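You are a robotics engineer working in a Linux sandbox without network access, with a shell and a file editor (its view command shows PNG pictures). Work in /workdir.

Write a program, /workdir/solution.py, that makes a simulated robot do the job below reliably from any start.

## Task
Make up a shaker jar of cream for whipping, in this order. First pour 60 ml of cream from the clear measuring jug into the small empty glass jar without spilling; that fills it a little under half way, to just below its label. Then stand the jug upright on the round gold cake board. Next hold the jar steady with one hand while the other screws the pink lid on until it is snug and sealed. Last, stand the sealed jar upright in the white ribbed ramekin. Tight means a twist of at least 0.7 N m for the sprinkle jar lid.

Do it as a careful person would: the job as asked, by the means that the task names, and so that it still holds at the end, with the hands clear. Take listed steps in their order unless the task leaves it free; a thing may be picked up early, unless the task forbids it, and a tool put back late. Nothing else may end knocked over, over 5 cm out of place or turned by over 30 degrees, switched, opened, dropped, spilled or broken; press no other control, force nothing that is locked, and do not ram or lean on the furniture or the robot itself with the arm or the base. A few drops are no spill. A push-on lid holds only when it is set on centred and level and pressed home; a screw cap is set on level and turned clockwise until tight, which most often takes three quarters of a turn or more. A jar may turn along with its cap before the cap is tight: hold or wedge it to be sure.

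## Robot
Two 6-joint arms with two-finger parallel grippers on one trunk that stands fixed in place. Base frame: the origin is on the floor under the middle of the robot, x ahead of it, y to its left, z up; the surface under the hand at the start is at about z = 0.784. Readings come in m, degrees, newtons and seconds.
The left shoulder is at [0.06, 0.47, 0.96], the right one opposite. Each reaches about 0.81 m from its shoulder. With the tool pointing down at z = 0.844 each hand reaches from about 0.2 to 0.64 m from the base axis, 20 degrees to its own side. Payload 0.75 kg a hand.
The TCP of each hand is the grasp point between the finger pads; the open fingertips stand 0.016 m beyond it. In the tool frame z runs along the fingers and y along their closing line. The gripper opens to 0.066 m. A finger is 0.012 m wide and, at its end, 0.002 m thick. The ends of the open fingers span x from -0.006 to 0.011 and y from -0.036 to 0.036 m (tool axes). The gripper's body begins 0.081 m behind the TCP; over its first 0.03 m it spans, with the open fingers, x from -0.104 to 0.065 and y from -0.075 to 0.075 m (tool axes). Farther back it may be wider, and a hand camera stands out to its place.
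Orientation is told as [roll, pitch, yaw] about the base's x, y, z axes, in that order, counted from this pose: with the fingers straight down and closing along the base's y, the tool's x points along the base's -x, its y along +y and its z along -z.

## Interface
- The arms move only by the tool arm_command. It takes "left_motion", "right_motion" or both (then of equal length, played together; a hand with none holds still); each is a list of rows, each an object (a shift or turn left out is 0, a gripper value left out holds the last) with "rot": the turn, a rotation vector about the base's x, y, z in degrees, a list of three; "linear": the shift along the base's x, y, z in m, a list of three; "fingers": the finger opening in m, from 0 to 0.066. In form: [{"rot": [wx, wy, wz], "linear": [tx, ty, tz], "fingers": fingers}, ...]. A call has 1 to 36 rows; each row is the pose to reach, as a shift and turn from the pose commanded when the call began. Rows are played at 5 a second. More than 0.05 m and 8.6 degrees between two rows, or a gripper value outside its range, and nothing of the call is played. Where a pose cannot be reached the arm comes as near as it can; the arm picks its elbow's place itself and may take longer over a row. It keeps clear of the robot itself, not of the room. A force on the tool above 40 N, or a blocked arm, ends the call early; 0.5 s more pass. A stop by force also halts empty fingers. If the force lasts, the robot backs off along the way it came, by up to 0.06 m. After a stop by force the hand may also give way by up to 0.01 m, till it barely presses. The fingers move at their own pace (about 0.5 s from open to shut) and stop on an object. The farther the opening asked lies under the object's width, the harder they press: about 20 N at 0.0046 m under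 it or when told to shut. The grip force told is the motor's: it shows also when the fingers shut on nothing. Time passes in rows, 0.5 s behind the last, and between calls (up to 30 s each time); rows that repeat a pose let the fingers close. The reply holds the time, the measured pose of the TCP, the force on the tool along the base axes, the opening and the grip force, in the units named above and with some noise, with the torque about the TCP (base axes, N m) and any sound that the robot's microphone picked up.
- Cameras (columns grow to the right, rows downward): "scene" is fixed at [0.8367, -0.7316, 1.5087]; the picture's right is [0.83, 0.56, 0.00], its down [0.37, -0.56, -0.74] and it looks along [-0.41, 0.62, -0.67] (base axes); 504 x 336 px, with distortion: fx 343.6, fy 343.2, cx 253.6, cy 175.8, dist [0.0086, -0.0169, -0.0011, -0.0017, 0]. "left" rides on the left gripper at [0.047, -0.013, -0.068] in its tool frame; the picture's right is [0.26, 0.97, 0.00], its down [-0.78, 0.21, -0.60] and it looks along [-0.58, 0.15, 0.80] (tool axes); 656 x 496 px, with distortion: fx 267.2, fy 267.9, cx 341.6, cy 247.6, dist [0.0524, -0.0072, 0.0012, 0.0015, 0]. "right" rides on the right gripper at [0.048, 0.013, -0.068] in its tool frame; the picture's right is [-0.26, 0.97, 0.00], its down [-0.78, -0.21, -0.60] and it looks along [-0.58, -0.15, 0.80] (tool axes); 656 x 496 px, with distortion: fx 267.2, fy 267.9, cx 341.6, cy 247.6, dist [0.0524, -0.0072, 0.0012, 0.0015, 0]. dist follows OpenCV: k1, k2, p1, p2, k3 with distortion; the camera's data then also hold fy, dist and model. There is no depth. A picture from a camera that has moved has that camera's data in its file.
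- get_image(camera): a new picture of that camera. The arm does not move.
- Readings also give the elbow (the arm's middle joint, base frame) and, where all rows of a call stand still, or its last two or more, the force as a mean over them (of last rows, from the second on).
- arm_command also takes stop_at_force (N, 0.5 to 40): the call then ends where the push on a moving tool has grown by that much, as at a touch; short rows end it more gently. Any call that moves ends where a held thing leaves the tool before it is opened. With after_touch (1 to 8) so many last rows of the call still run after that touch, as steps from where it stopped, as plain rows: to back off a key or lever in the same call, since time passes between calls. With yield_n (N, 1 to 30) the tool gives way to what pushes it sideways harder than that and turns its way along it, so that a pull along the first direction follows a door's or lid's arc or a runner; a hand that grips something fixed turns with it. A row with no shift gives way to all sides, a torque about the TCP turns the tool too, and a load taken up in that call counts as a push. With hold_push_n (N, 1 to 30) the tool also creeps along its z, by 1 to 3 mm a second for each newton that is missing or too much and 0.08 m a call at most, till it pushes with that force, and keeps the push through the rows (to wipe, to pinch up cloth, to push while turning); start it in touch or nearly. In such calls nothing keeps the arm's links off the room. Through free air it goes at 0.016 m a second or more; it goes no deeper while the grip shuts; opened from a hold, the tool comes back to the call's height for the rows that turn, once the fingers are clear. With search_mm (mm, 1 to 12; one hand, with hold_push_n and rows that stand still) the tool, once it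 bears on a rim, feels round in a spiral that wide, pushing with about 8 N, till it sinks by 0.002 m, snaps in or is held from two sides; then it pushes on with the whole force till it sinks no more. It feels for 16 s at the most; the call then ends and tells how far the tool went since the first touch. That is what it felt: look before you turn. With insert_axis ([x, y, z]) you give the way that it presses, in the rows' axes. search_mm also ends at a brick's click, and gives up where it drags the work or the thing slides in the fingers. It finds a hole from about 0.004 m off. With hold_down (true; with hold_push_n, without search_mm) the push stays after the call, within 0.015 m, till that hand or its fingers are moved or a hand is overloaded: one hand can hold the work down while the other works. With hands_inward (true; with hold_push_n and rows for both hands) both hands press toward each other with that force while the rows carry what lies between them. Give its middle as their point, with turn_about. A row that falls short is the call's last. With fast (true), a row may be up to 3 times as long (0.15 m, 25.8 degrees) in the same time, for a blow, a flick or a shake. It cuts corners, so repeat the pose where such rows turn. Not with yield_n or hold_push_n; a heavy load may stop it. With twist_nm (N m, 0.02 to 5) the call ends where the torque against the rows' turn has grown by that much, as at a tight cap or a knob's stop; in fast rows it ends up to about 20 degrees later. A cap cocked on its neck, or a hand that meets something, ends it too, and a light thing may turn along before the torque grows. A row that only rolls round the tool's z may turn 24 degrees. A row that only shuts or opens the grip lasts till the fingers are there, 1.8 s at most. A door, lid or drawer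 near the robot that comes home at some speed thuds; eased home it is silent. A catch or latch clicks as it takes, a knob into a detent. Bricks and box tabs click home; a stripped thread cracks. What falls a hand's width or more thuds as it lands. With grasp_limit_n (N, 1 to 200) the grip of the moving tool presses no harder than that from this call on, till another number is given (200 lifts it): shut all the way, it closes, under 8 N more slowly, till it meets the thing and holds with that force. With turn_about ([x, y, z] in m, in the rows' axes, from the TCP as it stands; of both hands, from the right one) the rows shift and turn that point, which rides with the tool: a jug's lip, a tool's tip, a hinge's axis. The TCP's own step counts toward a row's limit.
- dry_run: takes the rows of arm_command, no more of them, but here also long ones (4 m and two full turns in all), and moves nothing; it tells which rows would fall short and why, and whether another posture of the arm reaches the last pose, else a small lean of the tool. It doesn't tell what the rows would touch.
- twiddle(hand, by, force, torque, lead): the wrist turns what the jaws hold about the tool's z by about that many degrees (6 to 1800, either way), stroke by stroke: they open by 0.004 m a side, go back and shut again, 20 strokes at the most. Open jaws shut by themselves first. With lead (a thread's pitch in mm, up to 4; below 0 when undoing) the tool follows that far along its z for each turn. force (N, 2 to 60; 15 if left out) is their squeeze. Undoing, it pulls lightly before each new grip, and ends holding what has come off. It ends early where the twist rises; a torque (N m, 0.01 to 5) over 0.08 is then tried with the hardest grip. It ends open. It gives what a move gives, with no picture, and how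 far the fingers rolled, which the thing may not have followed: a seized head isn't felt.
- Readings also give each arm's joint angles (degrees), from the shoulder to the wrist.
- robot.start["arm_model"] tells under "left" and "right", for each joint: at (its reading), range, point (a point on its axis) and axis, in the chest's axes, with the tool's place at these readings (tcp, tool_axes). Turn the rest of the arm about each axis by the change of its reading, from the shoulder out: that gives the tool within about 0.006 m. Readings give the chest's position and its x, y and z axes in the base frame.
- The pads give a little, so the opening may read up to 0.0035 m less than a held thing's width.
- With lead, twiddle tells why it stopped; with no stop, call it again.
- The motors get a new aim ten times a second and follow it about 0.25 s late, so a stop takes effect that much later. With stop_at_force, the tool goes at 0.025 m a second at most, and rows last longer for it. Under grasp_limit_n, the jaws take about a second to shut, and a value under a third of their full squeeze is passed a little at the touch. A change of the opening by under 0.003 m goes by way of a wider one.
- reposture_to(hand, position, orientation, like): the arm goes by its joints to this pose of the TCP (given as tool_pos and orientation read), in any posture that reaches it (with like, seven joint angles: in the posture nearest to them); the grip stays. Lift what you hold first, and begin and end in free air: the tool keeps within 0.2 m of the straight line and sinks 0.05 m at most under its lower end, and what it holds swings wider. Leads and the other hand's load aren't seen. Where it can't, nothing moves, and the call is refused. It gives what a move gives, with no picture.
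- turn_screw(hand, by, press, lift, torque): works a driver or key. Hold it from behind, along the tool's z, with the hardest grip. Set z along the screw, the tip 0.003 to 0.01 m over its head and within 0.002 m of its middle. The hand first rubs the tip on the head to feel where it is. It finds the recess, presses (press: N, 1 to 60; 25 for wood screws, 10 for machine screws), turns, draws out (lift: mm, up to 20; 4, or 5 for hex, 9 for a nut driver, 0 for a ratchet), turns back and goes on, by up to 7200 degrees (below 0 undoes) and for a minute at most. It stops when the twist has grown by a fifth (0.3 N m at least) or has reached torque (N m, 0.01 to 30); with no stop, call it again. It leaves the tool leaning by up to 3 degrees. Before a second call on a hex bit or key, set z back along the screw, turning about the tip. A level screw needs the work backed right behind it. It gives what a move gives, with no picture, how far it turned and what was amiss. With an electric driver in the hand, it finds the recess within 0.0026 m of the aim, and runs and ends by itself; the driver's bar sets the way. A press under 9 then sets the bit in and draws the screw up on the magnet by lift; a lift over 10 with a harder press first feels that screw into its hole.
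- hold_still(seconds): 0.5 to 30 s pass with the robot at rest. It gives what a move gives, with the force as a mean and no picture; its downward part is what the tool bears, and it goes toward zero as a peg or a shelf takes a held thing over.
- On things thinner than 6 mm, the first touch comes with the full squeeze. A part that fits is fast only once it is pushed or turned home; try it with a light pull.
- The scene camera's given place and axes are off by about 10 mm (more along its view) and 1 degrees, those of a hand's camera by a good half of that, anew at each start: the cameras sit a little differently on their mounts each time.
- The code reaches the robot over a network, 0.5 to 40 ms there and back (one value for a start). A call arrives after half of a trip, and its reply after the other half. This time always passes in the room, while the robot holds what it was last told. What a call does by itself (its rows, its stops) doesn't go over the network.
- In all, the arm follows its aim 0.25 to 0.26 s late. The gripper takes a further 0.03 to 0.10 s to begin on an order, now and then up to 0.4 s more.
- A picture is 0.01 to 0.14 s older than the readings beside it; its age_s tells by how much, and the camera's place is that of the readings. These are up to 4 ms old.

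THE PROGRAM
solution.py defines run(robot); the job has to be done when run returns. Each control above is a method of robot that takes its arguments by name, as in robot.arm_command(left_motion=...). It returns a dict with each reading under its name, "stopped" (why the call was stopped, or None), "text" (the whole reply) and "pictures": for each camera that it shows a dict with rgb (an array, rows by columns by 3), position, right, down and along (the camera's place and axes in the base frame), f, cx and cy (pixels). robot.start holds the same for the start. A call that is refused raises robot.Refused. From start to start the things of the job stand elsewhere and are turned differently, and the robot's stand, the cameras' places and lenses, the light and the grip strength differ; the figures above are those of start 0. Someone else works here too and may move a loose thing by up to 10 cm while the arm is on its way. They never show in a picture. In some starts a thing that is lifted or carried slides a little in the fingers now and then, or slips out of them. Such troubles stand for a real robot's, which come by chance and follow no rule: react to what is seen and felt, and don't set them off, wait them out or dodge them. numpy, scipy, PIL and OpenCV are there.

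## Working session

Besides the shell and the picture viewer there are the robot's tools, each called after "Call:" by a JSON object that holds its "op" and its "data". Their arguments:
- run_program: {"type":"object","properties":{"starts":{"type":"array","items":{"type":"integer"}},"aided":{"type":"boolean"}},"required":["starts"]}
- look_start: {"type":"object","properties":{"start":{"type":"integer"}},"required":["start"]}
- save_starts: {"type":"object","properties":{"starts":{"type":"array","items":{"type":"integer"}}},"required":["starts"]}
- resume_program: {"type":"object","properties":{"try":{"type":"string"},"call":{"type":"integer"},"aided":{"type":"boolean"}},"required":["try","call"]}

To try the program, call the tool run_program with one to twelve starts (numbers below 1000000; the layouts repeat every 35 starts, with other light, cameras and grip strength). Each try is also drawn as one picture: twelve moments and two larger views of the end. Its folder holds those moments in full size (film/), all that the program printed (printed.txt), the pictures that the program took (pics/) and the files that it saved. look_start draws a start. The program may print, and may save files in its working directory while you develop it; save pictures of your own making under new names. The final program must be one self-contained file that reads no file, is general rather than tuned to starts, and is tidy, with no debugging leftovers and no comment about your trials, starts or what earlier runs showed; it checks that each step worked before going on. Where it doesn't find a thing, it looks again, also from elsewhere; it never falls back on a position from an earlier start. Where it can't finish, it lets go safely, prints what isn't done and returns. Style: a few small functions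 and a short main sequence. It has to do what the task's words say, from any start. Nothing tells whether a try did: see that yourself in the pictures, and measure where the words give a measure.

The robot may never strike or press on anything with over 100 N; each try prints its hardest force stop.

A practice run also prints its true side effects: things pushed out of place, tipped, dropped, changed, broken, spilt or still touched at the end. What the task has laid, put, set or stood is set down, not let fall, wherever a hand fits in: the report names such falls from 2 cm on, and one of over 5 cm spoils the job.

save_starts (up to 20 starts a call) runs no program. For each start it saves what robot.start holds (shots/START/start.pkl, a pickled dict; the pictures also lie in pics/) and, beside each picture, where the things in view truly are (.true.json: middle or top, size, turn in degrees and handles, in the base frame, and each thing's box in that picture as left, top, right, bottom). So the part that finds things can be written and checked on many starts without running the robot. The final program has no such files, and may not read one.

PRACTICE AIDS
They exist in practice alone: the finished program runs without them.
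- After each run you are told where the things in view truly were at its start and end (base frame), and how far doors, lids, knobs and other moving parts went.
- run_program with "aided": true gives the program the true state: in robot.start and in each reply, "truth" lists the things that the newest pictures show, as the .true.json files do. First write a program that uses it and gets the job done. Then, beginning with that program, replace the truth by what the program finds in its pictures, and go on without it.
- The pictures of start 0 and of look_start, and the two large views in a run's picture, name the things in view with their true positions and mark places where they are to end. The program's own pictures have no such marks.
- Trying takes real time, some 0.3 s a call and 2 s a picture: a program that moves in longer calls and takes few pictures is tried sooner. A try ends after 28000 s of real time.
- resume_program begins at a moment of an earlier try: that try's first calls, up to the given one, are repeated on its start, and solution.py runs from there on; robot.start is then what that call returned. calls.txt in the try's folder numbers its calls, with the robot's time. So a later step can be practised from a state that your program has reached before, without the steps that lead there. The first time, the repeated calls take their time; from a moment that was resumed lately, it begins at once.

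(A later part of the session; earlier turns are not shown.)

```bash
cd /workdir && cat src/b_view.py src/c_find.py
```

```text
# ---------------------------------------------------------------- pictures

class View:
    """A picture with the pose of its camera.

    Its colours are told relative to the table, as brightness, red minus green and green minus blue.
    """

    def __init__(self, picture, arm=None):
        self.lens = [picture[key] for key in ('f', 'fy', 'cx', 'cy')] + list(picture['dist'][:4])
        u, _, v = np.linalg.svd(np.array([picture['right'], picture['down'], picture['along']]).T)
        self.told = shift(*picture['position'])
        self.told[:3, :3] = u @ v
        self.arm, self.q = arm, arm.q if arm else None
        self.pose = arm.model.camera(self.q, self.told) if arm else self.told
        rgb = cv2.GaussianBlur(picture['rgb'].astype(np.float32), (0, 0), 0.7)
        red, green, blue = cv2.split(rgb / self.table_colour(rgb))
        self.colour = np.dstack([(red + green + blue) / 3, red - green, green - blue])
        dark = (self.colour[..., 0] < 0.38) & (np.abs(self.colour[..., 1:]).max(2) < 0.07)
        dark = cv2.morphologyEx(dark.astype(np.float32), cv2.MORPH_OPEN, np.ones((3, 3)))
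        self.hidden = cv2.dilate(dark, np.ones((5, 5)))

    def table_colour(self, rgb):
        x, y = np.meshgrid(np.arange(0.22, 0.72, 0.01), np.arange(-0.45, 0.3, 0.01))
        seen = sample(rgb, self.project(np.dstack([x, y, 0 * x + TABLE])))
        seen = seen[np.isfinite(seen).all(-1)]
        if len(seen) < 50:
            seen = rgb[::8, ::8].reshape(-1, 3)
        light = seen.mean(1) + 1
        table = light > 0.72 * np.percentile(light, 85)
        return (np.median(seen[table] / light[table, None], 0) * np.median(light[table]) + 1).astype(np.float32)

    def project(self, points, pose=None):
        return project(self.lens, self.pose if pose is None else pose, points)

    def scale(self, point):
        """Pixels to the metre at that point."""
        ray = point - place(self.pose)
        return self.lens[0] / max(ray @ self.pose[:3, 2], 0.6 * length(ray))


def project(lens, pose, points):
    fx, fy, cx, cy, k1, k2, p1, p2 = lens
    seen = (points - pose[..., None, :3, 3]) @ pose[..., :3, :3]
    depth = np.maximum(seen[..., 2], 0.4 * length(seen[..., :2]) + 1e-6)
    x, y = seen[..., 0] / depth, seen[..., 1] / depth
    r = x * x + y * y
    gain = 1 + k1 * r + k2 * r * r
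    return np.stack([fx * (x * gain + 2 * p1 * x * y + p2 * (r + 2 * x * x)) + cx,
                     fy * (y * gain + p1 * (r + 2 * y * y) + 2 * p2 * x * y) + cy], -1)


def sample(image, pixels):
    """Values of an image at a table of pixel positions; NaN outside it."""
    return cv2.remap(image, pixels.astype(np.float32), None, cv2.INTER_LINEAR,
                     borderMode=cv2.BORDER_CONSTANT, borderValue=(np.nan,) * 4)


def ramp(value, low, high):
    return np.clip((value - low) / (high - low), 0, 1)


def gold(light, red, yellow):
    return np.minimum(ramp(yellow, 0.12, 0.2), ramp(red, -0.02, 0.02))


def pink(light, red, yellow):
    return np.minimum(ramp(red, 0.03, 0.16), ramp(-yellow, -0.03, 0.01))


def rosy(light, red, yellow):
    return ramp(red - np.maximum(yellow, 0), -0.04, 0.14)


def creamy(light, red, yellow):
    return np.minimum(ramp(yellow - np.maximum(red, 0), 0.015, 0.05), ramp(-red, -0.08, -0.05)) * ramp(light, 0.5, 0.7)


def chalky(light, red, yellow):
    return np.where((np.abs(red) > 0.06) | (yellow > 0.1), 0.5, ramp(light, 0.62, 1.02))


def brightness(light, red, yellow):
    return light


def redness(light, red, yellow):
    return red


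def yellowness(light, red, yellow):
    return yellow


def pale_yellowness(light, red, yellow):
    return 0.1 * light + np.minimum(yellow, np.maximum(0.3 - yellow, 0))


class Kind:
    """What a round thing looks like.

    It shows its tint in the band of radii mark, at the given height, and not in the bands blank.
    Its outline is that of the circles (radius, height), and the value of edge falls by step or more across it.
    """

    def __init__(self, tint, height, mark, blank, match, circles, edge, step, size, thin=False):
        self.tint, self.height, self.mark, self.blank, self.match = tint, height, mark, blank, match
        self.points = np.concatenate([circle(*c) for c in circles])
        self.edge, self.step, self.thin = edge, step, thin
        self.radius, self.top = size


KINDS = {
    'board': Kind(gold, 0.002, (0.06, 0.08), [(0.089, 0.098)], 0.55,
                  [(0.0842, 0.002)], yellowness, 0.06, (0.085, 0.003)),
    'lid': Kind(pink, 0.008, (0, 0.019), [(0.027, 0.034)], 0.6,
                [(0.0218, 0), (0.0216, 0.0135)], redness, 0.04, (0.022, 0.015)),
    'jug': Kind(creamy, 0.016, (0, 0.046), [(0.058, 0.068)], 0.5,
                [(0.0485, 0.003), (0.0503, 0.030)], pale_yellowness, 0.015, (0.061, 0.146)),
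    'jar': Kind(rosy, 0.0755, (0.0188, 0.022), [(0.008, 0.014), (0.027, 0.031)], 0.33,
                [(0.0204, 0.0755)], redness, 0.03, (0.026, 0.094), thin=True),
    'shaker': Kind(pink, 0.088, (0, 0.019), [(0.029, 0.036)], 0.55,
                   [(0.0214, 0.0748), (0.0216, 0.095)], redness, 0.04, (0.026, 0.098)),
    'ramekin': Kind(chalky, 0.046, (0.041, 0.046), [(0.018, 0.036)], 0.4,
                    [(0.0431, 0.0455)], brightness, 0.03, (0.045, 0.046), thin=True),
}


def from_above(views, height, centre, span, step):
    """A grid of places round centre, and each view's colours at them at that height."""
    ticks = [middle + np.arange(-half, half, step) for middle, half in zip(centre, np.broadcast_to(span, 2))]
    grid = np.dstack(np.meshgrid(*ticks, [TABLE + height]))
    layers = []
    for view in views:
        pixels = view.project(grid)
        layers.append(np.where(sample(view.hidden, pixels)[..., None] == 0, sample(view.colour, pixels), np.nan))
    return grid[..., :2], np.array(layers)


def search(views, name, near=(0.48, -0.03), span=(0.35, 0.42)):
    """The place on the table, within span of near, that looks most like the thing; None if none does."""
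    kind = KINDS[name]
    step, rim = min(0.003, (kind.mark[1] - kind.mark[0]) / 2), kind.blank[-1][1] + 0.01
    grid, layers = from_above(views, kind.height, near, np.add(span, rim), step)
    tint = kind.tint(*np.moveaxis(layers, -1, 0))
    total, seen = np.nansum(tint, 0).astype(np.float32), np.isfinite(tint).sum(0).astype(np.float32)
    ticks = np.arange(-int(rim / step), int(rim / step) + 1) * step
    radius = np.hypot(*np.meshgrid(ticks, ticks))

    def band_mean(band):
        kernel = ((radius >= band[0]) & (radius <= band[1])).astype(np.float32)
        kernel /= kernel.sum()
        return cv2.filter2D(total, -1, kernel) / np.maximum(cv2.filter2D(seen, -1, kernel), 0.55 + 0.15 * len(views))

    match = band_mean(kind.mark) - np.max([band_mean(band) for band in kind.blank], 0)
    match[(np.abs(grid - near) > span).any(-1)] = 0
    best = np.unravel_index(match.argmax(), match.shape)
    return grid[best] if match[best] > kind.match else None


def outline(view, kind, pose, reach, points=None):
    """Points of the thing's outline, where the picture shows each within reach pixels, and the normals there."""
    points = kind.points if points is None else points
    pixels = view.project(moved(pose, points))
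    if not kind.thin:
        order = cv2.convexHull(pixels.astype(np.float32), returnPoints=False)[:, 0]
        points, pixels = points[order], pixels[order]
    normals = (np.roll(pixels, -1, 0) - np.roll(pixels, 1, 0))[:, ::-1] * (1, -1)
    normals *= np.sign(np.sum((pixels - pixels.mean(0)) * normals)) / (length(normals)[:, None] + 1e-9)
    apart = max(4, int(4 * 0.0045 * view.scale(place(pose) + kind.height * UP))) if kind.thin else 4
    offsets = np.arange(-4 * reach - apart, 4 * reach + apart + 1) / 4
    profile = kind.edge(*cv2.split(sample(view.colour, pixels[:, None] + normals[:, None] * offsets[:, None])))
    inside, middle, outside = profile[:, :-2 * apart], profile[:, apart:-apart], profile[:, 2 * apart:]
    strength = np.nan_to_num(middle - (inside + outside) / 2 if kind.thin else inside - outside, nan=-1)
    strength = cv2.blur(strength, (apart // 2 * 2 - 1, 1))
    found = pixels + normals * offsets[apart + strength.argmax(1), None]
    good = (strength.max(1) > kind.step) & (kind.thin | (sample(view.hidden, found[None])[0] == 0))
    lens = place(np.linalg.inv(pose) @ view.pose)
    if kind.thin and lens[2] < kind.height + 0.02:
        good &= points[:, :2] @ lens[:2] > kind.radius**2
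    return points[good], found[good], normals[good]


def tempered(miss):
    """A miss, in units of its noise, that counts for little more once it is plainly too large."""
    return miss / (1 + miss**2) ** 0.35


FIT_STAGES = (0.008, 4), (0.005, 2.5), (0.003, 1.5), (0.002, 1)


def fit_outline(views, name, guesses, pivot, spread, shape=None, share=0.11):
    """The thing's pose as refined from the best of the guesses; None unless well over that share of its outline fits.

    It may turn about and shift along the axes of the pose pivot by about spread.
    If its outline depends on its pose, shape gives the points for a pose.
    The first guess is also tried with a narrow search alone, which the edges of its neighbours cannot lead astray.
    """
    kind, guesses = KINDS[name], np.reshape(guesses, (-1, 4, 4))

    def refine(guess, stages):
        def posed(x):
            return pivot @ nudge(*np.split(x * spread, 2)) @ np.linalg.inv(pivot) @ guess

        def misses(x):
            return np.concatenate([np.sum((view.project(moved(posed(x), points)) - pixels) * normals, 1)
                                   for view, (points, pixels, normals) in zip(views, edges)])

        x, scales = np.zeros(6), [view.scale(place(guess @ shift(z=kind.height))) for view in views]
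        for slack, noise in stages:
            points = shape(posed(x)) if shape else kind.points
            edges = [outline(view, kind, posed(x), int(slack * scale) + 2, points)
                     for view, scale in zip(views, scales)]
            x = least_squares(lambda x: np.r_[tempered(misses(x) / noise), 2 * x / noise], x, ftol=1e-4).x
        near = np.repeat([max(1.5, 0.0012 * scale) for scale in scales], [len(edge[0]) for edge in edges])
        return np.sum(np.abs(misses(x)) < near), posed(x)

    counts, poses = zip(*(refine(guess, FIT_STAGES) for guess in guesses), refine(guesses[0], FIT_STAGES[2:]))
    chosen = np.argmax(np.array(counts) > 0.93 * max(counts))
    return poses[chosen] if counts[chosen] > 10 + share * 90 * len(views) else None


CREAM, PORTION = 205e-6, 60e-6
JAR_FLOOR, JAR_BORE = 0.003, 0.0236
JAR_AREA = np.pi * JAR_BORE**2
JUG_FLOOR, JUG_BRIM = circle(0.0485, 0.003), circle(0.058, 0.145)


def cream_points(volume, pose):
    """The corners of that volume of cream in a jug with that pose, in the jug's axes."""
    rise, out = np.meshgrid(np.arange(0.5, 60) / 60, np.sqrt(np.arange(0.5, 12) / 12))
    wall = JUG_FLOOR + rise[..., None, None] * (JUG_BRIM - JUG_FLOOR)
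    heights = (wall * np.stack([out, out, np.ones_like(out)], -1)[:, :, None]) @ pose[2, :3]
    shares = np.pi * length(wall[..., :2])**2 * 0.142 / heights.size
    level = brentq(lambda z: np.sum(shares * ramp(z - heights, -0.0012, 0.0012)) - volume, -0.2, 0.2)
    wet = (level - JUG_FLOOR @ pose[2, :3]) / np.maximum((JUG_BRIM - JUG_FLOOR) @ pose[2, :3], 1e-3)
    return np.r_[JUG_FLOOR[wet > 0], (JUG_FLOOR + np.minimum(wet, 1)[:, None] * (JUG_BRIM - JUG_FLOOR))[wet > 0]]


HANDLE_LINE = np.array([(0.066, 0.132), (0.072, 0.132), (0.078, 0.1315), (0.084, 0.130), (0.090, 0.126), (0.094, 0.120)]
                       + [(0.0928 + 0.032 * height, height) for height in np.arange(0.112, 0.03, -0.007)])


def handle_match(view, poses):
    """For each pose of the jug, how well the picture shows both edges of its handle there."""
    spine = np.insert(HANDLE_LINE, 1, 0, 1)
    along = np.gradient(spine, axis=0)
    along /= length(along)[:, None]
    middle = view.project(moved(poses, spine))
    run, wide, thick = (view.project(moved(poses, spine + offset)) - middle
                        for offset in (0.005 * along, (0, 0.011, 0), 0.005 * np.cross(along, (0, 1, 0))))
    normal = run[..., ::-1] * (1, -1) / (length(run)[..., None] + 1e-9)
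    half = np.hypot(np.sum(wide * normal, -1), np.sum(thick * normal, -1))[..., None]
    shade = np.where(view.hidden > 0, np.nan, view.colour @ np.float32((1, 1, 0)))
    steps = [sample(shade, middle + way * normal * (half + 1.2)) - sample(shade, middle + way * normal * (half - 1.2))
             for way in (1, -1)]
    steps = np.clip(np.nan_to_num(steps), -0.02, 0.04)
    return (steps.min(0) + steps.mean(0)).mean(1) / 0.08


NUMERALS = np.concatenate([circle(0.0505 + 0.066 * height, height, 180)[135:142]
                           for height in (0.036, 0.0665, 0.095, 0.121)])


def scale_match(view, poses):
    """For each pose of the jug, how well the picture shows the red numerals of its scale there."""
    on, above, below = (sample(view.colour, view.project(moved(poses, NUMERALS + rise * UP)))[..., 1]
                        for rise in (0, 0.008, -0.008))
    return np.clip(np.nan_to_num(on - (above + below) / 2), -0.03, 0.06).mean(1) / 0.03


def table_map(views, spots):
    """Places on the table that are well clear of its edges, and posts (x, y, radius, top) for all else on it."""
    step = 0.005
    grid, layers = from_above(views, 0.025, (0.52, 0.05), (0.4, 0.6), step)
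    plain = (layers[..., 0] > 0.75) & (np.abs(layers[..., 1:]).max(-1) < 0.025)
    bare = (plain.sum(0) > 0.3 * np.isfinite(layers[..., 0]).sum(0)).astype(np.uint8)
    _, labels, sizes, _ = cv2.connectedComponentsWithStats(cv2.morphologyEx(bare, cv2.MORPH_OPEN, np.ones((5, 5))))
    top = (labels == 1 + sizes[1:, cv2.CC_STAT_AREA].argmax()).astype(np.uint8)
    table = cv2.fillConvexPoly(np.zeros_like(top), cv2.convexHull(cv2.findNonZero(top)), 1)
    taken = (1 - top) & (np.abs(grid - (0.52, 0.02)) < (0.28, 0.48)).all(-1)
    for name, spot in spots.items():
        taken[length(grid - spot) < KINDS[name].radius + 0.012] = 0
    taken = cv2.morphologyEx(taken, cv2.MORPH_OPEN, np.ones((5, 5)))
    depth, posts = step * cv2.distanceTransform(taken, cv2.DIST_L2, 5), []
    while depth.max() > 1.5 * step:
        distance = length(grid - (middle := grid.reshape(-1, 2)[depth.argmax()]))
        bulky = taken[distance < 0.08].sum() * step**2 > 0.003
        posts.append([*middle, depth.max() + step, 0.09 if bulky else 0.06])
        depth[distance <= depth.max() + step] = 0
    inner = cv2.erode(table, np.ones((21, 21)), borderValue=0) > 0
    return grid[::6, ::6][inner[::6, ::6]], np.reshape(posts, (-1, 4))
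```

```bash
cd /workdir && cat dbg.py && cat d.py && cat ed.py && cat dg.sh tg.sh sims.sh
```

```text
import sys, pickle, time, traceback, os
np.set_printoptions(suppress=True, linewidth=250, precision=1)
_N = {'measuring jug': 'jug', 'sprinkle jar': 'jar', 'sprinkle jar lid': 'lid', 'cake board': 'board', 'ramekin': 'ramekin', 'candle cup': 'cup'}
_S = dict(n=0, truth={}, views=[], cell=None, t0=time.time())
_O = open('o.txt', 'w', buffering=1)
def _p(*a): print(*a, file=_O)
def _stack():
    return '>'.join( f.name for f in traceback.extract_stack() if f.filename == _stack.__code__.co_filename and not f.name.startswith(('_', '<')) and f.name not in ('run', 'call', 'play', 'follow', 'trace', 'attempt'))
def _truth(r):
    out = []
    for t in r.get('truth') or []:
        n = _N.get(t['name'])
        if n:
            v = (*t['centre'], t['yaw'], t['tilt'])
            if _S['truth'].get(n) != v: out.append(f"{n}({v[0]*1000:.0f},{v[1]*1000:.0f},{v[2]*1000-784:.0f} y{v[3]:.0f} t{v[4]})")
            _S['truth'][n] = v
    return ' '.join(out)
_C = {'jug': (0.0147, 0, 0.0725), 'jar': (0, 0, .0465), 'shaker': (0, 0, .0465), 'lid': (0, 0, .0075), 'board': (0, 0, 0), 'ramekin': (0, 0, .023)}
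def _bel(n, pose):
    c = place(pose @ shift(*_C[n])) * 1000
    return f"~{n}({c[0]:.1f},{c[1]:.1f},{c[2]-784:.1f} y{bearing(pose[:2,0]):.1f} t{np.degrees(np.arccos(min(1,pose[2,2]))):.1f})"
class _R:
    def __init__(s, r): s.r = r; s.start = r.start; s.Refused = r.Refused
    def __getattr__(s, name):
        def _f(**k):
            _S['n'] += 1
            r = getattr(s.r, name)(**k)
            h = k.get('hand') or k.get('camera') or ('left' if 'left_motion' in k else 'right' if 'right_motion' in k else '')
            extra = [x for x in r['text'].split('\n') if x and not x.startswith(('left_', 'right_', 'chest', 'clock', 'stops so')) and 'joints allow' not in x and name != 'get_image']
            m = ''; c = _S['cell']
            if h in ('left', 'right') and name != 'get_image':
                c.reply = r; a = getattr(c, h)
                m = f"rows {len(k.get(h+'_motion',[]))} p {place(a.pose)*1000-[0,0,784]} q6 {a.q[5]:.0f} gap {a.gap*1000:.1f} {r[h+'_grip_force']:.0f}N tz {r[h+'_wrist_torque'][2]:.2f} " + (_bel(a.load, a.load_pose) if a.load else '')
            tr = _truth(r)
            if name != 'hold_still' or tr or r.get('stopped'): _p(_S['n'], r.get('clock'), h[:1], _stack(), m, tr, r.get('stopped') or '', ' | '.join(extra)[:200])
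            return r
        return _f
_ci = Cell.__init__
def _init(s, robot):
    _S['cell'] = s; _ci(s, robot)
    if os.path.exists('/workdir/tmp/resume.txt') and robot.start['clock'] > 0:
        f = open('/workdir/tmp/resume.txt').read().strip(); d, arms, n = pickle.load(open(f, 'rb')); vars(s).update(d); _S['n'] = n
        for a, (v, e) in zip(s.arms, arms): vars(a).update(v); a.model.errors = e
Cell.__init__ = _init
def _save(tag):
    c = _S['cell']
    pickle.dump(({k: v for k, v in vars(c).items() if k not in ('robot', 'reply', 'arms', 'left', 'right')}, [({k: v for k, v in vars(a).items() if k not in ('cell', 'model')}, a.model.errors) for a in c.arms], _S['n']), open(f"state_{_S['n']}_{tag}.pkl", 'wb'))
_cv = Cell.view
def _view(s, arm=None, *a, **k):
    v = _cv(s, arm, *a, **k)
    _S['views'].append(dict(n=_S['n'], cam=arm.side if arm else 'scene', tag=_stack(), pose=v.pose, q=v.q, things=dict(s.things), truth=dict(_S['truth']), clock=s.reply['clock'], cream=CREAM - JAR_AREA * (s.level - JAR_FLOOR),
                            arms={a.side: dict(pose=a.pose, load=a.load, grip=a.grip, errors=a.model.errors, gap=a.gap) for a in s.arms}))
    return v
Cell.view = _view
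def _wrap(name, before=None, after=None):
    f = globals().get(name)
    if f is None: return
    def _g(*a, **k):
        if before and before(*a, **k) == 'skip': return
        r = f(*a, **k)
        if after: after(r, *a, **k)
        return r
    _g.__doc__ = f.__doc__; globals()[name] = _g
def _desc(p):
    g = [f'{k[:-6]}{i}' for k, v in list(globals().items()) if k.endswith('_GRIPS') for i, x in enumerate(v) if x is p.grip]
    return f"   PLAN {p.name} {p.arm.side} {p.bend:+.0f} {g} {place(p.start)[:2]*1000}->{place(p.goal)[:2]*1000} turn {wrap(bearing(p.goal[:2,0])-bearing(p.start[:2,0])):.0f} h{p.height*1000:.0f} r{p.room*1000:.0f}"
_wrap('calibrate', after=lambda r, *a: _p('   CALIB', {k: round(float(v), 2) for k, v in r.items()}, *[(x.model.errors / Model.SPREAD) for x in _S['cell'].arms]))
_wrap('take_stock', after=lambda r, c, *a: _p('   STOCK', *[_bel(n, p) for n, p in c.things.items()], '\n   TRUE', *[f"{n}({v[0]*1000:.0f},{v[1]*1000:.0f},{v[2]*1000-784:.0f} y{v[3]:.0f} t{v[4]})" for n, v in _S['truth'].items()]))
_wrap('fit_outline', after=lambda r, v, n, pose, *a, **k: _p('   FIT', n, fit_outline.last[0], fit_outline.last[1] * 1e3, _bel(n, r) if r is not None else 'NONE'))
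_wrap('pick_up', before=lambda p, *a, **k: _p(_desc(p)))
_wrap('watch', after=lambda r, a, *b: r is a and _p('   OWN EYE'))
_wrap('carry', before=lambda p, *a: _p(_desc(p)))
_wrap('cream_level', after=lambda r, *a, **k: _p(f'   LEVEL {r*1000:.1f}'))
_fo = Arm.follow; _S['follow'] = []
def _follow(s, path, *a, **k):
    d = dict(side=s.side, q0=s.q, path=np.array(path), sag=s.sag.copy(), fr=s.friction.copy(), load=s.load, tag=_stack()); r = _fo(s, path, *a, **k); d.update(q=s.q, n=_S['n']); _S['follow'].append(d); return r
Arm.follow = _follow
_STEPS = ['look_around', 'pour_cream', 'park_jug', 'screw_lid', 'seat_jar']
def _step(name):
    def _b(*a):
        if _S.get('skip') and _S['skip'] != name: return 'skip'
        _S['skip'] = None; _p('STEP', name, f"real {time.time()-_S['t0']:.0f}s"); _save(name)
    _wrap(name, before=_b)
for _x in _STEPS: _step(_x)
STEPS = tuple(s._replace(do=globals()[s.do.__name__]) for s in STEPS)
_ti = Trouble.__init__
Trouble.__init__ = lambda s, *a: (_ti(s, *a), _p('TROUBLE', *a, '@', _stack()))[0]
_run = run
def run(robot):
    if robot.start['clock'] > 0: _S['skip'] = open('/workdir/tmp/resume.txt').read().strip()[:-4].split('state_')[1].split('_', 1)[1]
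    _p(_truth(robot.start))
    try: _run(_R(robot))
    except Exception: _p(traceback.format_exc()[-900:]); print(traceback.format_exc()[-200:])
    _p('END', _S['n'], f"real {time.time()-_S['t0']:.0f}s", _S['truth'])
    pickle.dump(_S['follow'], open('follow.pkl', 'wb'))
    pickle.dump(_S['views'], open('views.pkl', 'wb'))
def _rg(r, arm, side):
    t = _S['truth']; _S['rg'] = _S.get('rg', 0) + 1
    if 'lid' in t:
        rel = t['jar'][3] - t['lid'][3]; _S.setdefault('rel0', rel); _p(f"   X regrip rel {(rel - _S['rel0'] + 20) % 360 - 20:.0f}", (np.subtract(t['lid'][:3], t['jar'][:3]) * 1000).round(), t['lid'][4], t['jar'][4])
_wrap('regrip', after=_rg)
_wrap('tighten', after=lambda r, *a: (_p('   X tight', r), _rg(0, 0, 0)))
if 0: _wrap('in_sight', after=lambda r, *a: len(r) == 1 and r[0] < .7 and _p('   BLIND', _stack(), *[f'low {((b := all_balls(x))[:, 2] - b[:, 3]).min() * 1e3 - 784:.0f} tcp {place(x.pose)[2] * 1e3 - 784:.0f} dip {np.degrees(np.arcsin(-x.pose[2, 2])):.0f}' for x in _S['cell'].arms[:1]], r, [int(sees(a[1], p)[0]) for p in a[2]], (place(np.linalg.inv(a[1][0]) @ shift(*a[2].mean(0))) - LENS_AT) * 1e3))
import sys; sys.path.insert(0,'/workdir')
import build
from main import *
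import main, pickle, json, time, glob
np.set_printoptions(suppress=True,linewidth=220,precision=3)
NAMES={'measuring jug':'jug','sprinkle jar':'jar','sprinkle jar lid':'lid','cake board':'board','ramekin':'ramekin','candle cup':'cup'}
def tr(things):
    o={}
    for t in things:
        if t['name'] in NAMES:
            c=np.array(t['centre'][:2])
            if t['name']=='measuring jug': y=np.radians(t['yaw']); c=c-.0147*np.array([np.cos(y),np.sin(y)]); o['yaw']=t['yaw']
            o[NAMES[t['name']]]=c
    return o
def truth(s): return tr([t for c in ('left','right','scene') for t in json.load(open(f'/workdir/shots/{s}/pics/000_{c}.true.json'))['things']])
def start(s): return pickle.load(open(f'/workdir/shots/{s}/start.pkl','rb'))
def false(F,k=3):
    F=np.nan_to_num(F); L,a,b=F[...,0],F[...,1]*k,F[...,2]*k; g=L-(a-b)/3
    return np.clip(np.dstack([g-b,g,g+a])*170,0,255).astype(np.uint8)
def tile(ims,cols,out='/workdir/tmp/a.png',sc=1):
    H=max(i.shape[0] for i in ims);W=max(i.shape[1] for i in ims); M=np.zeros((-(-len(ims)//cols)*H,cols*W,3),np.uint8)
    for k,i in enumerate(ims): r,c=divmod(k,cols); M[r*H:r*H+i.shape[0],c*W:c*W+i.shape[1]]=i
    cv2.imwrite(out,M if sc==1 else cv2.resize(M,None,fx=sc,fy=sc,interpolation=cv2.INTER_AREA if sc<1 else cv2.INTER_CUBIC))
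def readq(h,r):
    qr=np.delete(r[h+'_joint angles'],2)*JOINT_SIGNS[h]; o=r[h+'_orientation']
    q=inverse(h,shift(*r[h+'_tool_pos'])@turn('z',o[2])@turn('y',o[1])@turn('x',o[0])@pointing(90),np.sign(qr[4]))
    return q if np.abs(q-qr).max()<.3 else qr
class FA:
    def __init__(s,h): s.model=Model(h); s.side=h
def mkviews(log):
    A={h:FA(h) for h in('left','right')}; V=[]
    for h,q,r,g in log: A[h].q=readq(h,r); V.append(View(g['pictures'][h],A[h]))
    return A,V
def rundir(k): return sorted(glob.glob(f'/workdir/runs/*{k}'))[-1] if not str(k)[:3].isdigit() or '_' in str(k) else sorted(glob.glob(f'/workdir/runs/{k}*'))[-1]
def recs(k):
    R=pickle.load(open(rundir(k)+'/views.pkl','rb'))
    F=sorted(glob.glob(rundir(k)+'/pics/*.png'),key=lambda f:int(f.split('/')[-1].split('_')[0]))[-len(R):]
    for r,f in zip(R,F): r['file']=f[:-4]; assert f.endswith(r['cam']+'.png')
    return R
def pic(r):
    p=json.load(open(r['file']+'.json')); p['rgb']=cv2.imread(r['file']+'.png')[...,::-1]; return p
def vw(r,arm=None):
    if r['cam']=='scene': return View(pic(r))
    a=arm or FA(r['cam']); a.q=r['q']
    if not arm: a.model.errors=r['arms'][r['cam']]['errors']
    return View(pic(r),a)
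def crop(v,point,half,size=400,k=1.2,upright=True):
    c,u=v.project(np.array([point,point+.01*UP])); S=size/2/(v.scale(point)*half)
    a=np.arctan2(*(u-c)[::-1])+np.pi/2 if upright else 0; R=S*np.array([[np.cos(a),np.sin(a)],[-np.sin(a),np.cos(a)]]); M=np.c_[R,size/2-R@c]
    im=cv2.warpAffine(false(v.colour,k),M,(size,size),flags=cv2.INTER_CUBIC)
    def dots(px,col=(0,0,255)):
        for x in np.reshape(px,(-1,2)): cv2.circle(im,tuple((M@[*x,1]).round().astype(int)),1,col,-1)
    return im,dots
import glob
def rep(a,b):
    hits=[f for f in glob.glob('/workdir/src/*.py')+['/workdir/dbg.py'] if a in open(f).read()]
    assert len(hits)==1 and open(hits[0]).read().count(a)==1,(hits,a)
    s=open(hits[0]).read(); open(hits[0],'w').write(s.replace(a,b))
def fn(name,new):
    """replace top-level or method def"""
    import re
    hits=[]
    for f in glob.glob('/workdir/src/*.py'):
        s=open(f).read()
        for m in re.finditer(r'^( *)def '+name+r'\(.*\n(?:(?:\1 .*\n|\n)*\1 .*\n)',s,re.M): hits.append((f,s,m))
    assert len(hits)==1,(name,len(hits))
    f,s,m=hits[0]; new=new.strip('\n')
    open(f,'w').write(s[:m.start()]+new+'\n'+s[m.end():] if new else s[:m.start()]+s[m.end():].lstrip('\n'))
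for r in runs/$1_*; do echo "== ${r#*start} $(grep -m1 'regrip>set_fingers.* [1-9][0-9]N' $r/o.txt | grep -oE '[0-9]+N') $(grep -E '   X' $r/o.txt | awk '/tight/{printf "TIGHT %s ", $3; next} {printf "%s/%s ", $4, $(NF-1)}') LEV $(grep LEVEL $r/o.txt | tail -4 | awk '{printf "%s ", $2}') n$(grep -c LEVEL $r/o.txt)"; grep -E "^TROUBLE [^r]" $r/o.txt | cut -c9-200 | uniq -c | head -4; done
grep -E "tighten|twist" $1/o.txt | grep -v -E "glide|settle|renew" | awk '/regrip/{ if ($0 !~ / 0N/) {match($0,/gap [0-9.]+ [0-9]+N/); printf "\n  [%s] ", substr($0,RSTART+4,RLENGTH-4)}; next} /twist/{match($0,/tz [-0-9.]+/); printf "T%s ", substr($0,RSTART+3,RLENGTH-3); next} {match($0,/tz [-0-9.]+/); t=substr($0,RSTART+3,RLENGTH-3); j=""; l=""; if (match($0,/ jar\([^)]*\)/)) {split(substr($0,RSTART,RLENGTH-1),a," "); j=substr(a[2],2) a[3]}; if (match($0,/ lid\([^)]*\)/)) {split(substr($0,RSTART,RLENGTH-1),a," "); l=substr(a[2],2)}; printf "%d/%s/%s ", t*100,j,l}'; echo
# usage: sims.sh seeds...
for s in "$@"; do SLIP=$((s%4==3)) python sim.py $s "range(35)" v > tmp/s$s.txt; grep "^BAD" tmp/s$s.txt | head -3 | sed -E 's/^(.{150}).*\{/\1 {/' | cut -c1-290; echo "seed $s: $(tail -1 tmp/s$s.txt)"; done
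```

```bash
cd /workdir && ls runs | tr '\n' ' '; echo; ls runs/*/views.pkl | wc -l; cat t57.py | head -50; grep -n "set_lid_on" runs/035_*/o.txt | grep -v "grasp\|pick_up\|make_room" | head -30 | cut -c1-260
```

```text
003_start0 004_start0 004_start1 005_start16 006_start16 007_start16 007_start22 007_start41 008_start16 009_start16 010_start16 011_start41 012_start41 013_start41 014_start0 014_start6 015_start0 015_start6 016_start0 016_start11 016_start27 016_start34 017_start0 017_start11 017_start2 017_start27 017_start34 017_start6 018_start0 018_start11 018_start27 018_start3 018_start34 018_start6 019_start0 019_start11 019_start27 019_start34 019_start6 020_start0 020_start34 021_start0 021_start34 022_start0 022_start6 023_start27 023_start34 024_start27 024_start34 025_start0 025_start27 026_start0 026_start11 026_start18 026_start22 026_start30 026_start8 027_start30 028_start0 028_start27 029_start0 029_start11 029_start27 030_start12 030_start13 030_start18 030_start19 030_start25 030_start30 030_start4 030_start7 031_start10 031_start12 031_start14 031_start15 031_start39 031_start5 031_start53 031_start9 032_start17 032_start20 032_start21 032_start23 032_start24 032_start26 032_start28 032_start53 033_start21 034_start24 035_start29 035_start31 035_start32 035_start33 035_start36 035_start37 035_start38 035_start51 036_start100 036_start103 036_start106 036_start109 036_start112 036_start115 036_start118 036_start121 036_start124 036_start127 036_start130 036_start133 037_start112 037_start115 037_start127 038_start115 039_start115 
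85
from d import *
import re
sys.path.insert(0,'tmp'); import oldmain
from multiprocessing import Pool
def one(k):
    L=open(k+'/o.txt').read().split('\n'); nm={}
    for a,b in zip(L,L[1:]):
        if b.startswith('   FIT') and a[:1].isdigit(): nm[int(a.split()[0])]=b.split()[1]
    out=[];n=0
    for r in recs(k[5:]):
        t=r['tag'].split('>')[-1]
        if t=='set_lid_on':
            v=vw(r); a=r['arms']['left']; p=a['pose']@np.linalg.inv(a['grip']); fit_outline([v],'lid',p@SLIDES,a['pose'],PLAY)
            if length(fit_outline.last[1])>.0015: out.append(f"lid {fit_outline.last}")
        if t in('glance','come_down','grasp') and r['n'] in nm:
            v=vw(r); name=nm[r['n']]; res=[]; n+=1
            cell=type('c',(),dict(things=r['things'],shape=staticmethod(lambda x:partial(cream_points,r['cream']) if x=='jug' else None)))
            for M in(oldmain,main):
                try: M.confirm(cell,name,v); ok=1
                except M.Trouble: ok=0
                res.append((ok,M.fit_outline.last[0],(M.fit_outline.last[1]*1000).round(1)))
            if not(res[0][0] and res[1][0]) or max(res[1][1])<26: out.append(f"{r['n']} {name} {res}".replace('array',''))
    return k,n,out
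for k,n,out in Pool(2).map(one,sorted(glob.glob('runs/03[125]_*')),1): print(k[5:],n,*out,sep=' | ')
runs/035_start29/o.txt:474:380 None l screw_lid>set_lid_on>centred>view    
runs/035_start29/o.txt:510:405 525.0 l screw_lid>set_lid_on>carry rows 21 p [452.1 108.9 129.5] q6 -115 gap 42.5 33N tz 0.09 ~lid(452.7,109.2,119.1 y70.7 t0.3) lid(451,105,119 y-102 t1)  
runs/035_start29/o.txt:511:407 None l screw_lid>set_lid_on>view    
runs/035_start29/o.txt:513:408 527.9 l screw_lid>set_lid_on>lower_lid>glide rows 6 p [449.4 108.2 119.5] q6 -116 gap 42.5 33N tz -0.04 ~lid(450.5,108.6,109.1 y70.4 t1.2) lid(448,104,109 y-102 t1)  
runs/035_start29/o.txt:514:409 529.3 l screw_lid>set_lid_on>lower_lid>settle rows 4 p [448.9 108.5 119.2] q6 -115 gap 42.5 33N tz -0.02 ~lid(449.9,108.8,108.9 y70.5 t1.1)   
runs/035_start29/o.txt:515:410 530.6 l screw_lid>set_lid_on>lower_lid>settle rows 4 p [449.  110.7 118.7] q6 -115 gap 42.5 33N tz 0.00 ~lid(449.9,111.1,108.3 y70.5 t0.7) lid(448,106,108 y-102 t1)  
runs/035_start29/o.txt:516:411 532.0 l screw_lid>set_lid_on>lower_lid>settle rows 4 p [447.7 109.  118.6] q6 -115 gap 42.5 33N tz -0.02 ~lid(448.6,109.4,108.2 y70.4 t0.6) lid(446,105,108 y-102 t1)  
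runs/035_start29/o.txt:517:412 533.3 l screw_lid>set_lid_on>lower_lid>settle rows 4 p [448.6 109.  118.8] q6 -116 gap 42.5 33N tz -0.03 ~lid(449.6,109.5,108.5 y70.6 t0.8) lid(447,105,109 y-102 t1)  
runs/035_start29/o.txt:518:413 535.5 l screw_lid>set_lid_on>lower_lid rows 8 p [446.7 109.7 102.9] q6 -116 gap 42.5 32N tz 0.04 ~lid(447.5,110.3,92.5 y70.6 t0.9) lid(445,106,93 y-103 t3)  
runs/035_start31/o.txt:460:369 None l screw_lid>set_lid_on>centred>view    
runs/035_start31/o.txt:496:394 509.5 l screw_lid>set_lid_on>carry rows 29 p [304.3 -35.1 132.6] q6 -157 gap 42.4 33N tz -0.05 ~lid(304.5,-35.9,122.8 y92.9 t0.2) lid(306,-36,120 y-40 t2)  
runs/035_start31/o.txt:497:396 None l screw_lid>set_lid_on>view    
runs/035_start31/o.txt:499:397 512.5 l screw_lid>set_lid_on>lower_lid>glide rows 7 p [303.2 -37.6 115.3] q6 -158 gap 42.4 33N tz -0.01 ~lid(303.8,-38.0,105.4 y93.0 t0.5) lid(305,-39,102 y-40 t1)  
runs/035_start31/o.txt:500:398 513.8 l screw_lid>set_lid_on>lower_lid>settle rows 4 p [303.  -39.2 119.6] q6 -158 gap 42.4 34N tz 0.00 ~lid(303.6,-39.7,109.6 y93.1 t1.0) lid(305,-40,107 y-40 t1)  
runs/035_start31/o.txt:501:399 515.2 l screw_lid>set_lid_on>lower_lid>settle rows 4 p [305.1 -39.  121.1] q6 -157 gap 42.4 33N tz 0.03 ~lid(305.7,-39.4,111.2 y93.1 t0.9) lid(307,-40,108 y-40 t1)  
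runs/035_start31/o.txt:502:400 516.5 l screw_lid>set_lid_on>lower_lid>settle rows 4 p [304.4 -37.9 117.8] q6 -157 gap 42.4 32N tz -0.02 ~lid(305.0,-38.3,107.9 y92.8 t0.7) lid(306,-39,105 y-40 t1)  
runs/035_start31/o.txt:503:401 517.8 l screw_lid>set_lid_on>lower_lid>settle rows 4 p [304.3 -38.4 118. ] q6 -158 gap 42.4 33N tz 0.01 ~lid(304.9,-38.8,108.1 y93.3 t0.9)   
runs/035_start31/o.txt:504:402 519.9 l screw_lid>set_lid_on>lower_lid rows 8 p [304.4 -37.9 112.6] q6 -158 gap 42.4 33N tz 0.01 ~lid(305.0,-38.3,102.7 y93.2 t0.5) jar(308,-38,46 y-145 t0) lid(306,-39,100 y-40 t1)  
runs/035_start31/o.txt:505:403 523.6 l screw_lid>set_lid_on>lower_lid rows 16 p [304.2 -37.8 112.8] q6 -158 gap 42.4 34N tz -0.02 ~lid(304.8,-38.1,102.8 y93.3 t0.2)   
runs/035_start31/o.txt:506:404 527.4 l screw_lid>set_lid_on>lower_lid rows 16 p [305.5 -38.8 112.6] q6 -158 gap 42.4 33N tz -0.04 ~lid(306.1,-39.2,102.7 y93.3 t0.6) jar(309,-38,46 y-145 t0) lid(307,-40,100 y-40 t1)  
runs/035_start31/o.txt:507:405 531.1 l screw_lid>set_lid_on>lower_lid rows 16 p [305.  -37.3 110. ] q6 -158 gap 42.4 32N tz 0.04 ~lid(305.6,-37.6,100.0 y93.4 t0.0) jar(308,-38,46 y-145 t0) lid(307,-38,97 y-40 t1)  
runs/035_start32/o.txt:556:455 None l screw_lid>set_lid_on>centred>view    
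runs/035_start32/o.txt:591:480 634.5 l screw_lid>set_lid_on>carry rows 24 p [299.8  -8.7 131.1] q6 -153 gap 42.4 33N tz -0.04 ~lid(300.4,-8.8,118.5 y93.0 t0.2) lid(307,-11,118 y-61 t0)  
runs/035_start32/o.txt:592:482 None l screw_lid>set_lid_on>view    
runs/035_start32/o.txt:594:483 637.4 l screw_lid>set_lid_on>lower_lid>glide rows 6 p [302.2  -9.9 122.6] q6 -153 gap 42.4 33N tz -0.02 ~lid(302.9,-10.3,109.7 y93.0 t0.8) lid(309,-12,109 y-61 t1)  
runs/035_start32/o.txt:595:484 638.8 l screw_lid>set_lid_on>lower_lid>settle rows 4 p [303.7 -11.4 122.3] q6 -153 gap 42.4 33N tz -0.01 ~lid(304.5,-11.9,109.5 y93.0 t1.3) lid(311,-14,109 y-61 t2)  
runs/035_start32/o.txt:596:485 640.3 l screw_lid>set_lid_on>lower_lid>settle rows 4 p [302.   -9.3 120.6] q6 -153 gap 42.4 33N tz 0.03 ~lid(302.7,-9.7,107.8 y93.0 t0.7) lid(309,-12,107 y-61 t1)  
runs/035_start32/o.txt:597:486 641.7 l screw_lid>set_lid_on>lower_lid>settle rows 4 p [302.4  -9.9 119.8] q6 -153 gap 42.4 33N tz -0.01 ~lid(303.1,-10.2,107.0 y93.0 t0.6) lid(310,-12,107 y-61 t1)  
runs/035_start32/o.txt:598:487 643.0 l screw_lid>set_lid_on>lower_lid>settle rows 4 p [303.6 -11.1 123.6] q6 -153 gap 42.4 33N tz -0.01 ~lid(304.4,-11.5,110.8 y93.0 t1.1) lid(311,-14,110 y-61 t1)  
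runs/035_start32/o.txt:599:488 645.1 l screw_lid>set_lid_on>lower_lid rows 8 p [301.9  -9.5 105. ] q6 -153 gap 42.4 33N tz -0.02 ~lid(302.5,-9.5,92.1 y92.9 t0.8) jar(309,-12,46 y-88 t1) lid(309,-11,92 y-61 t1)  
```

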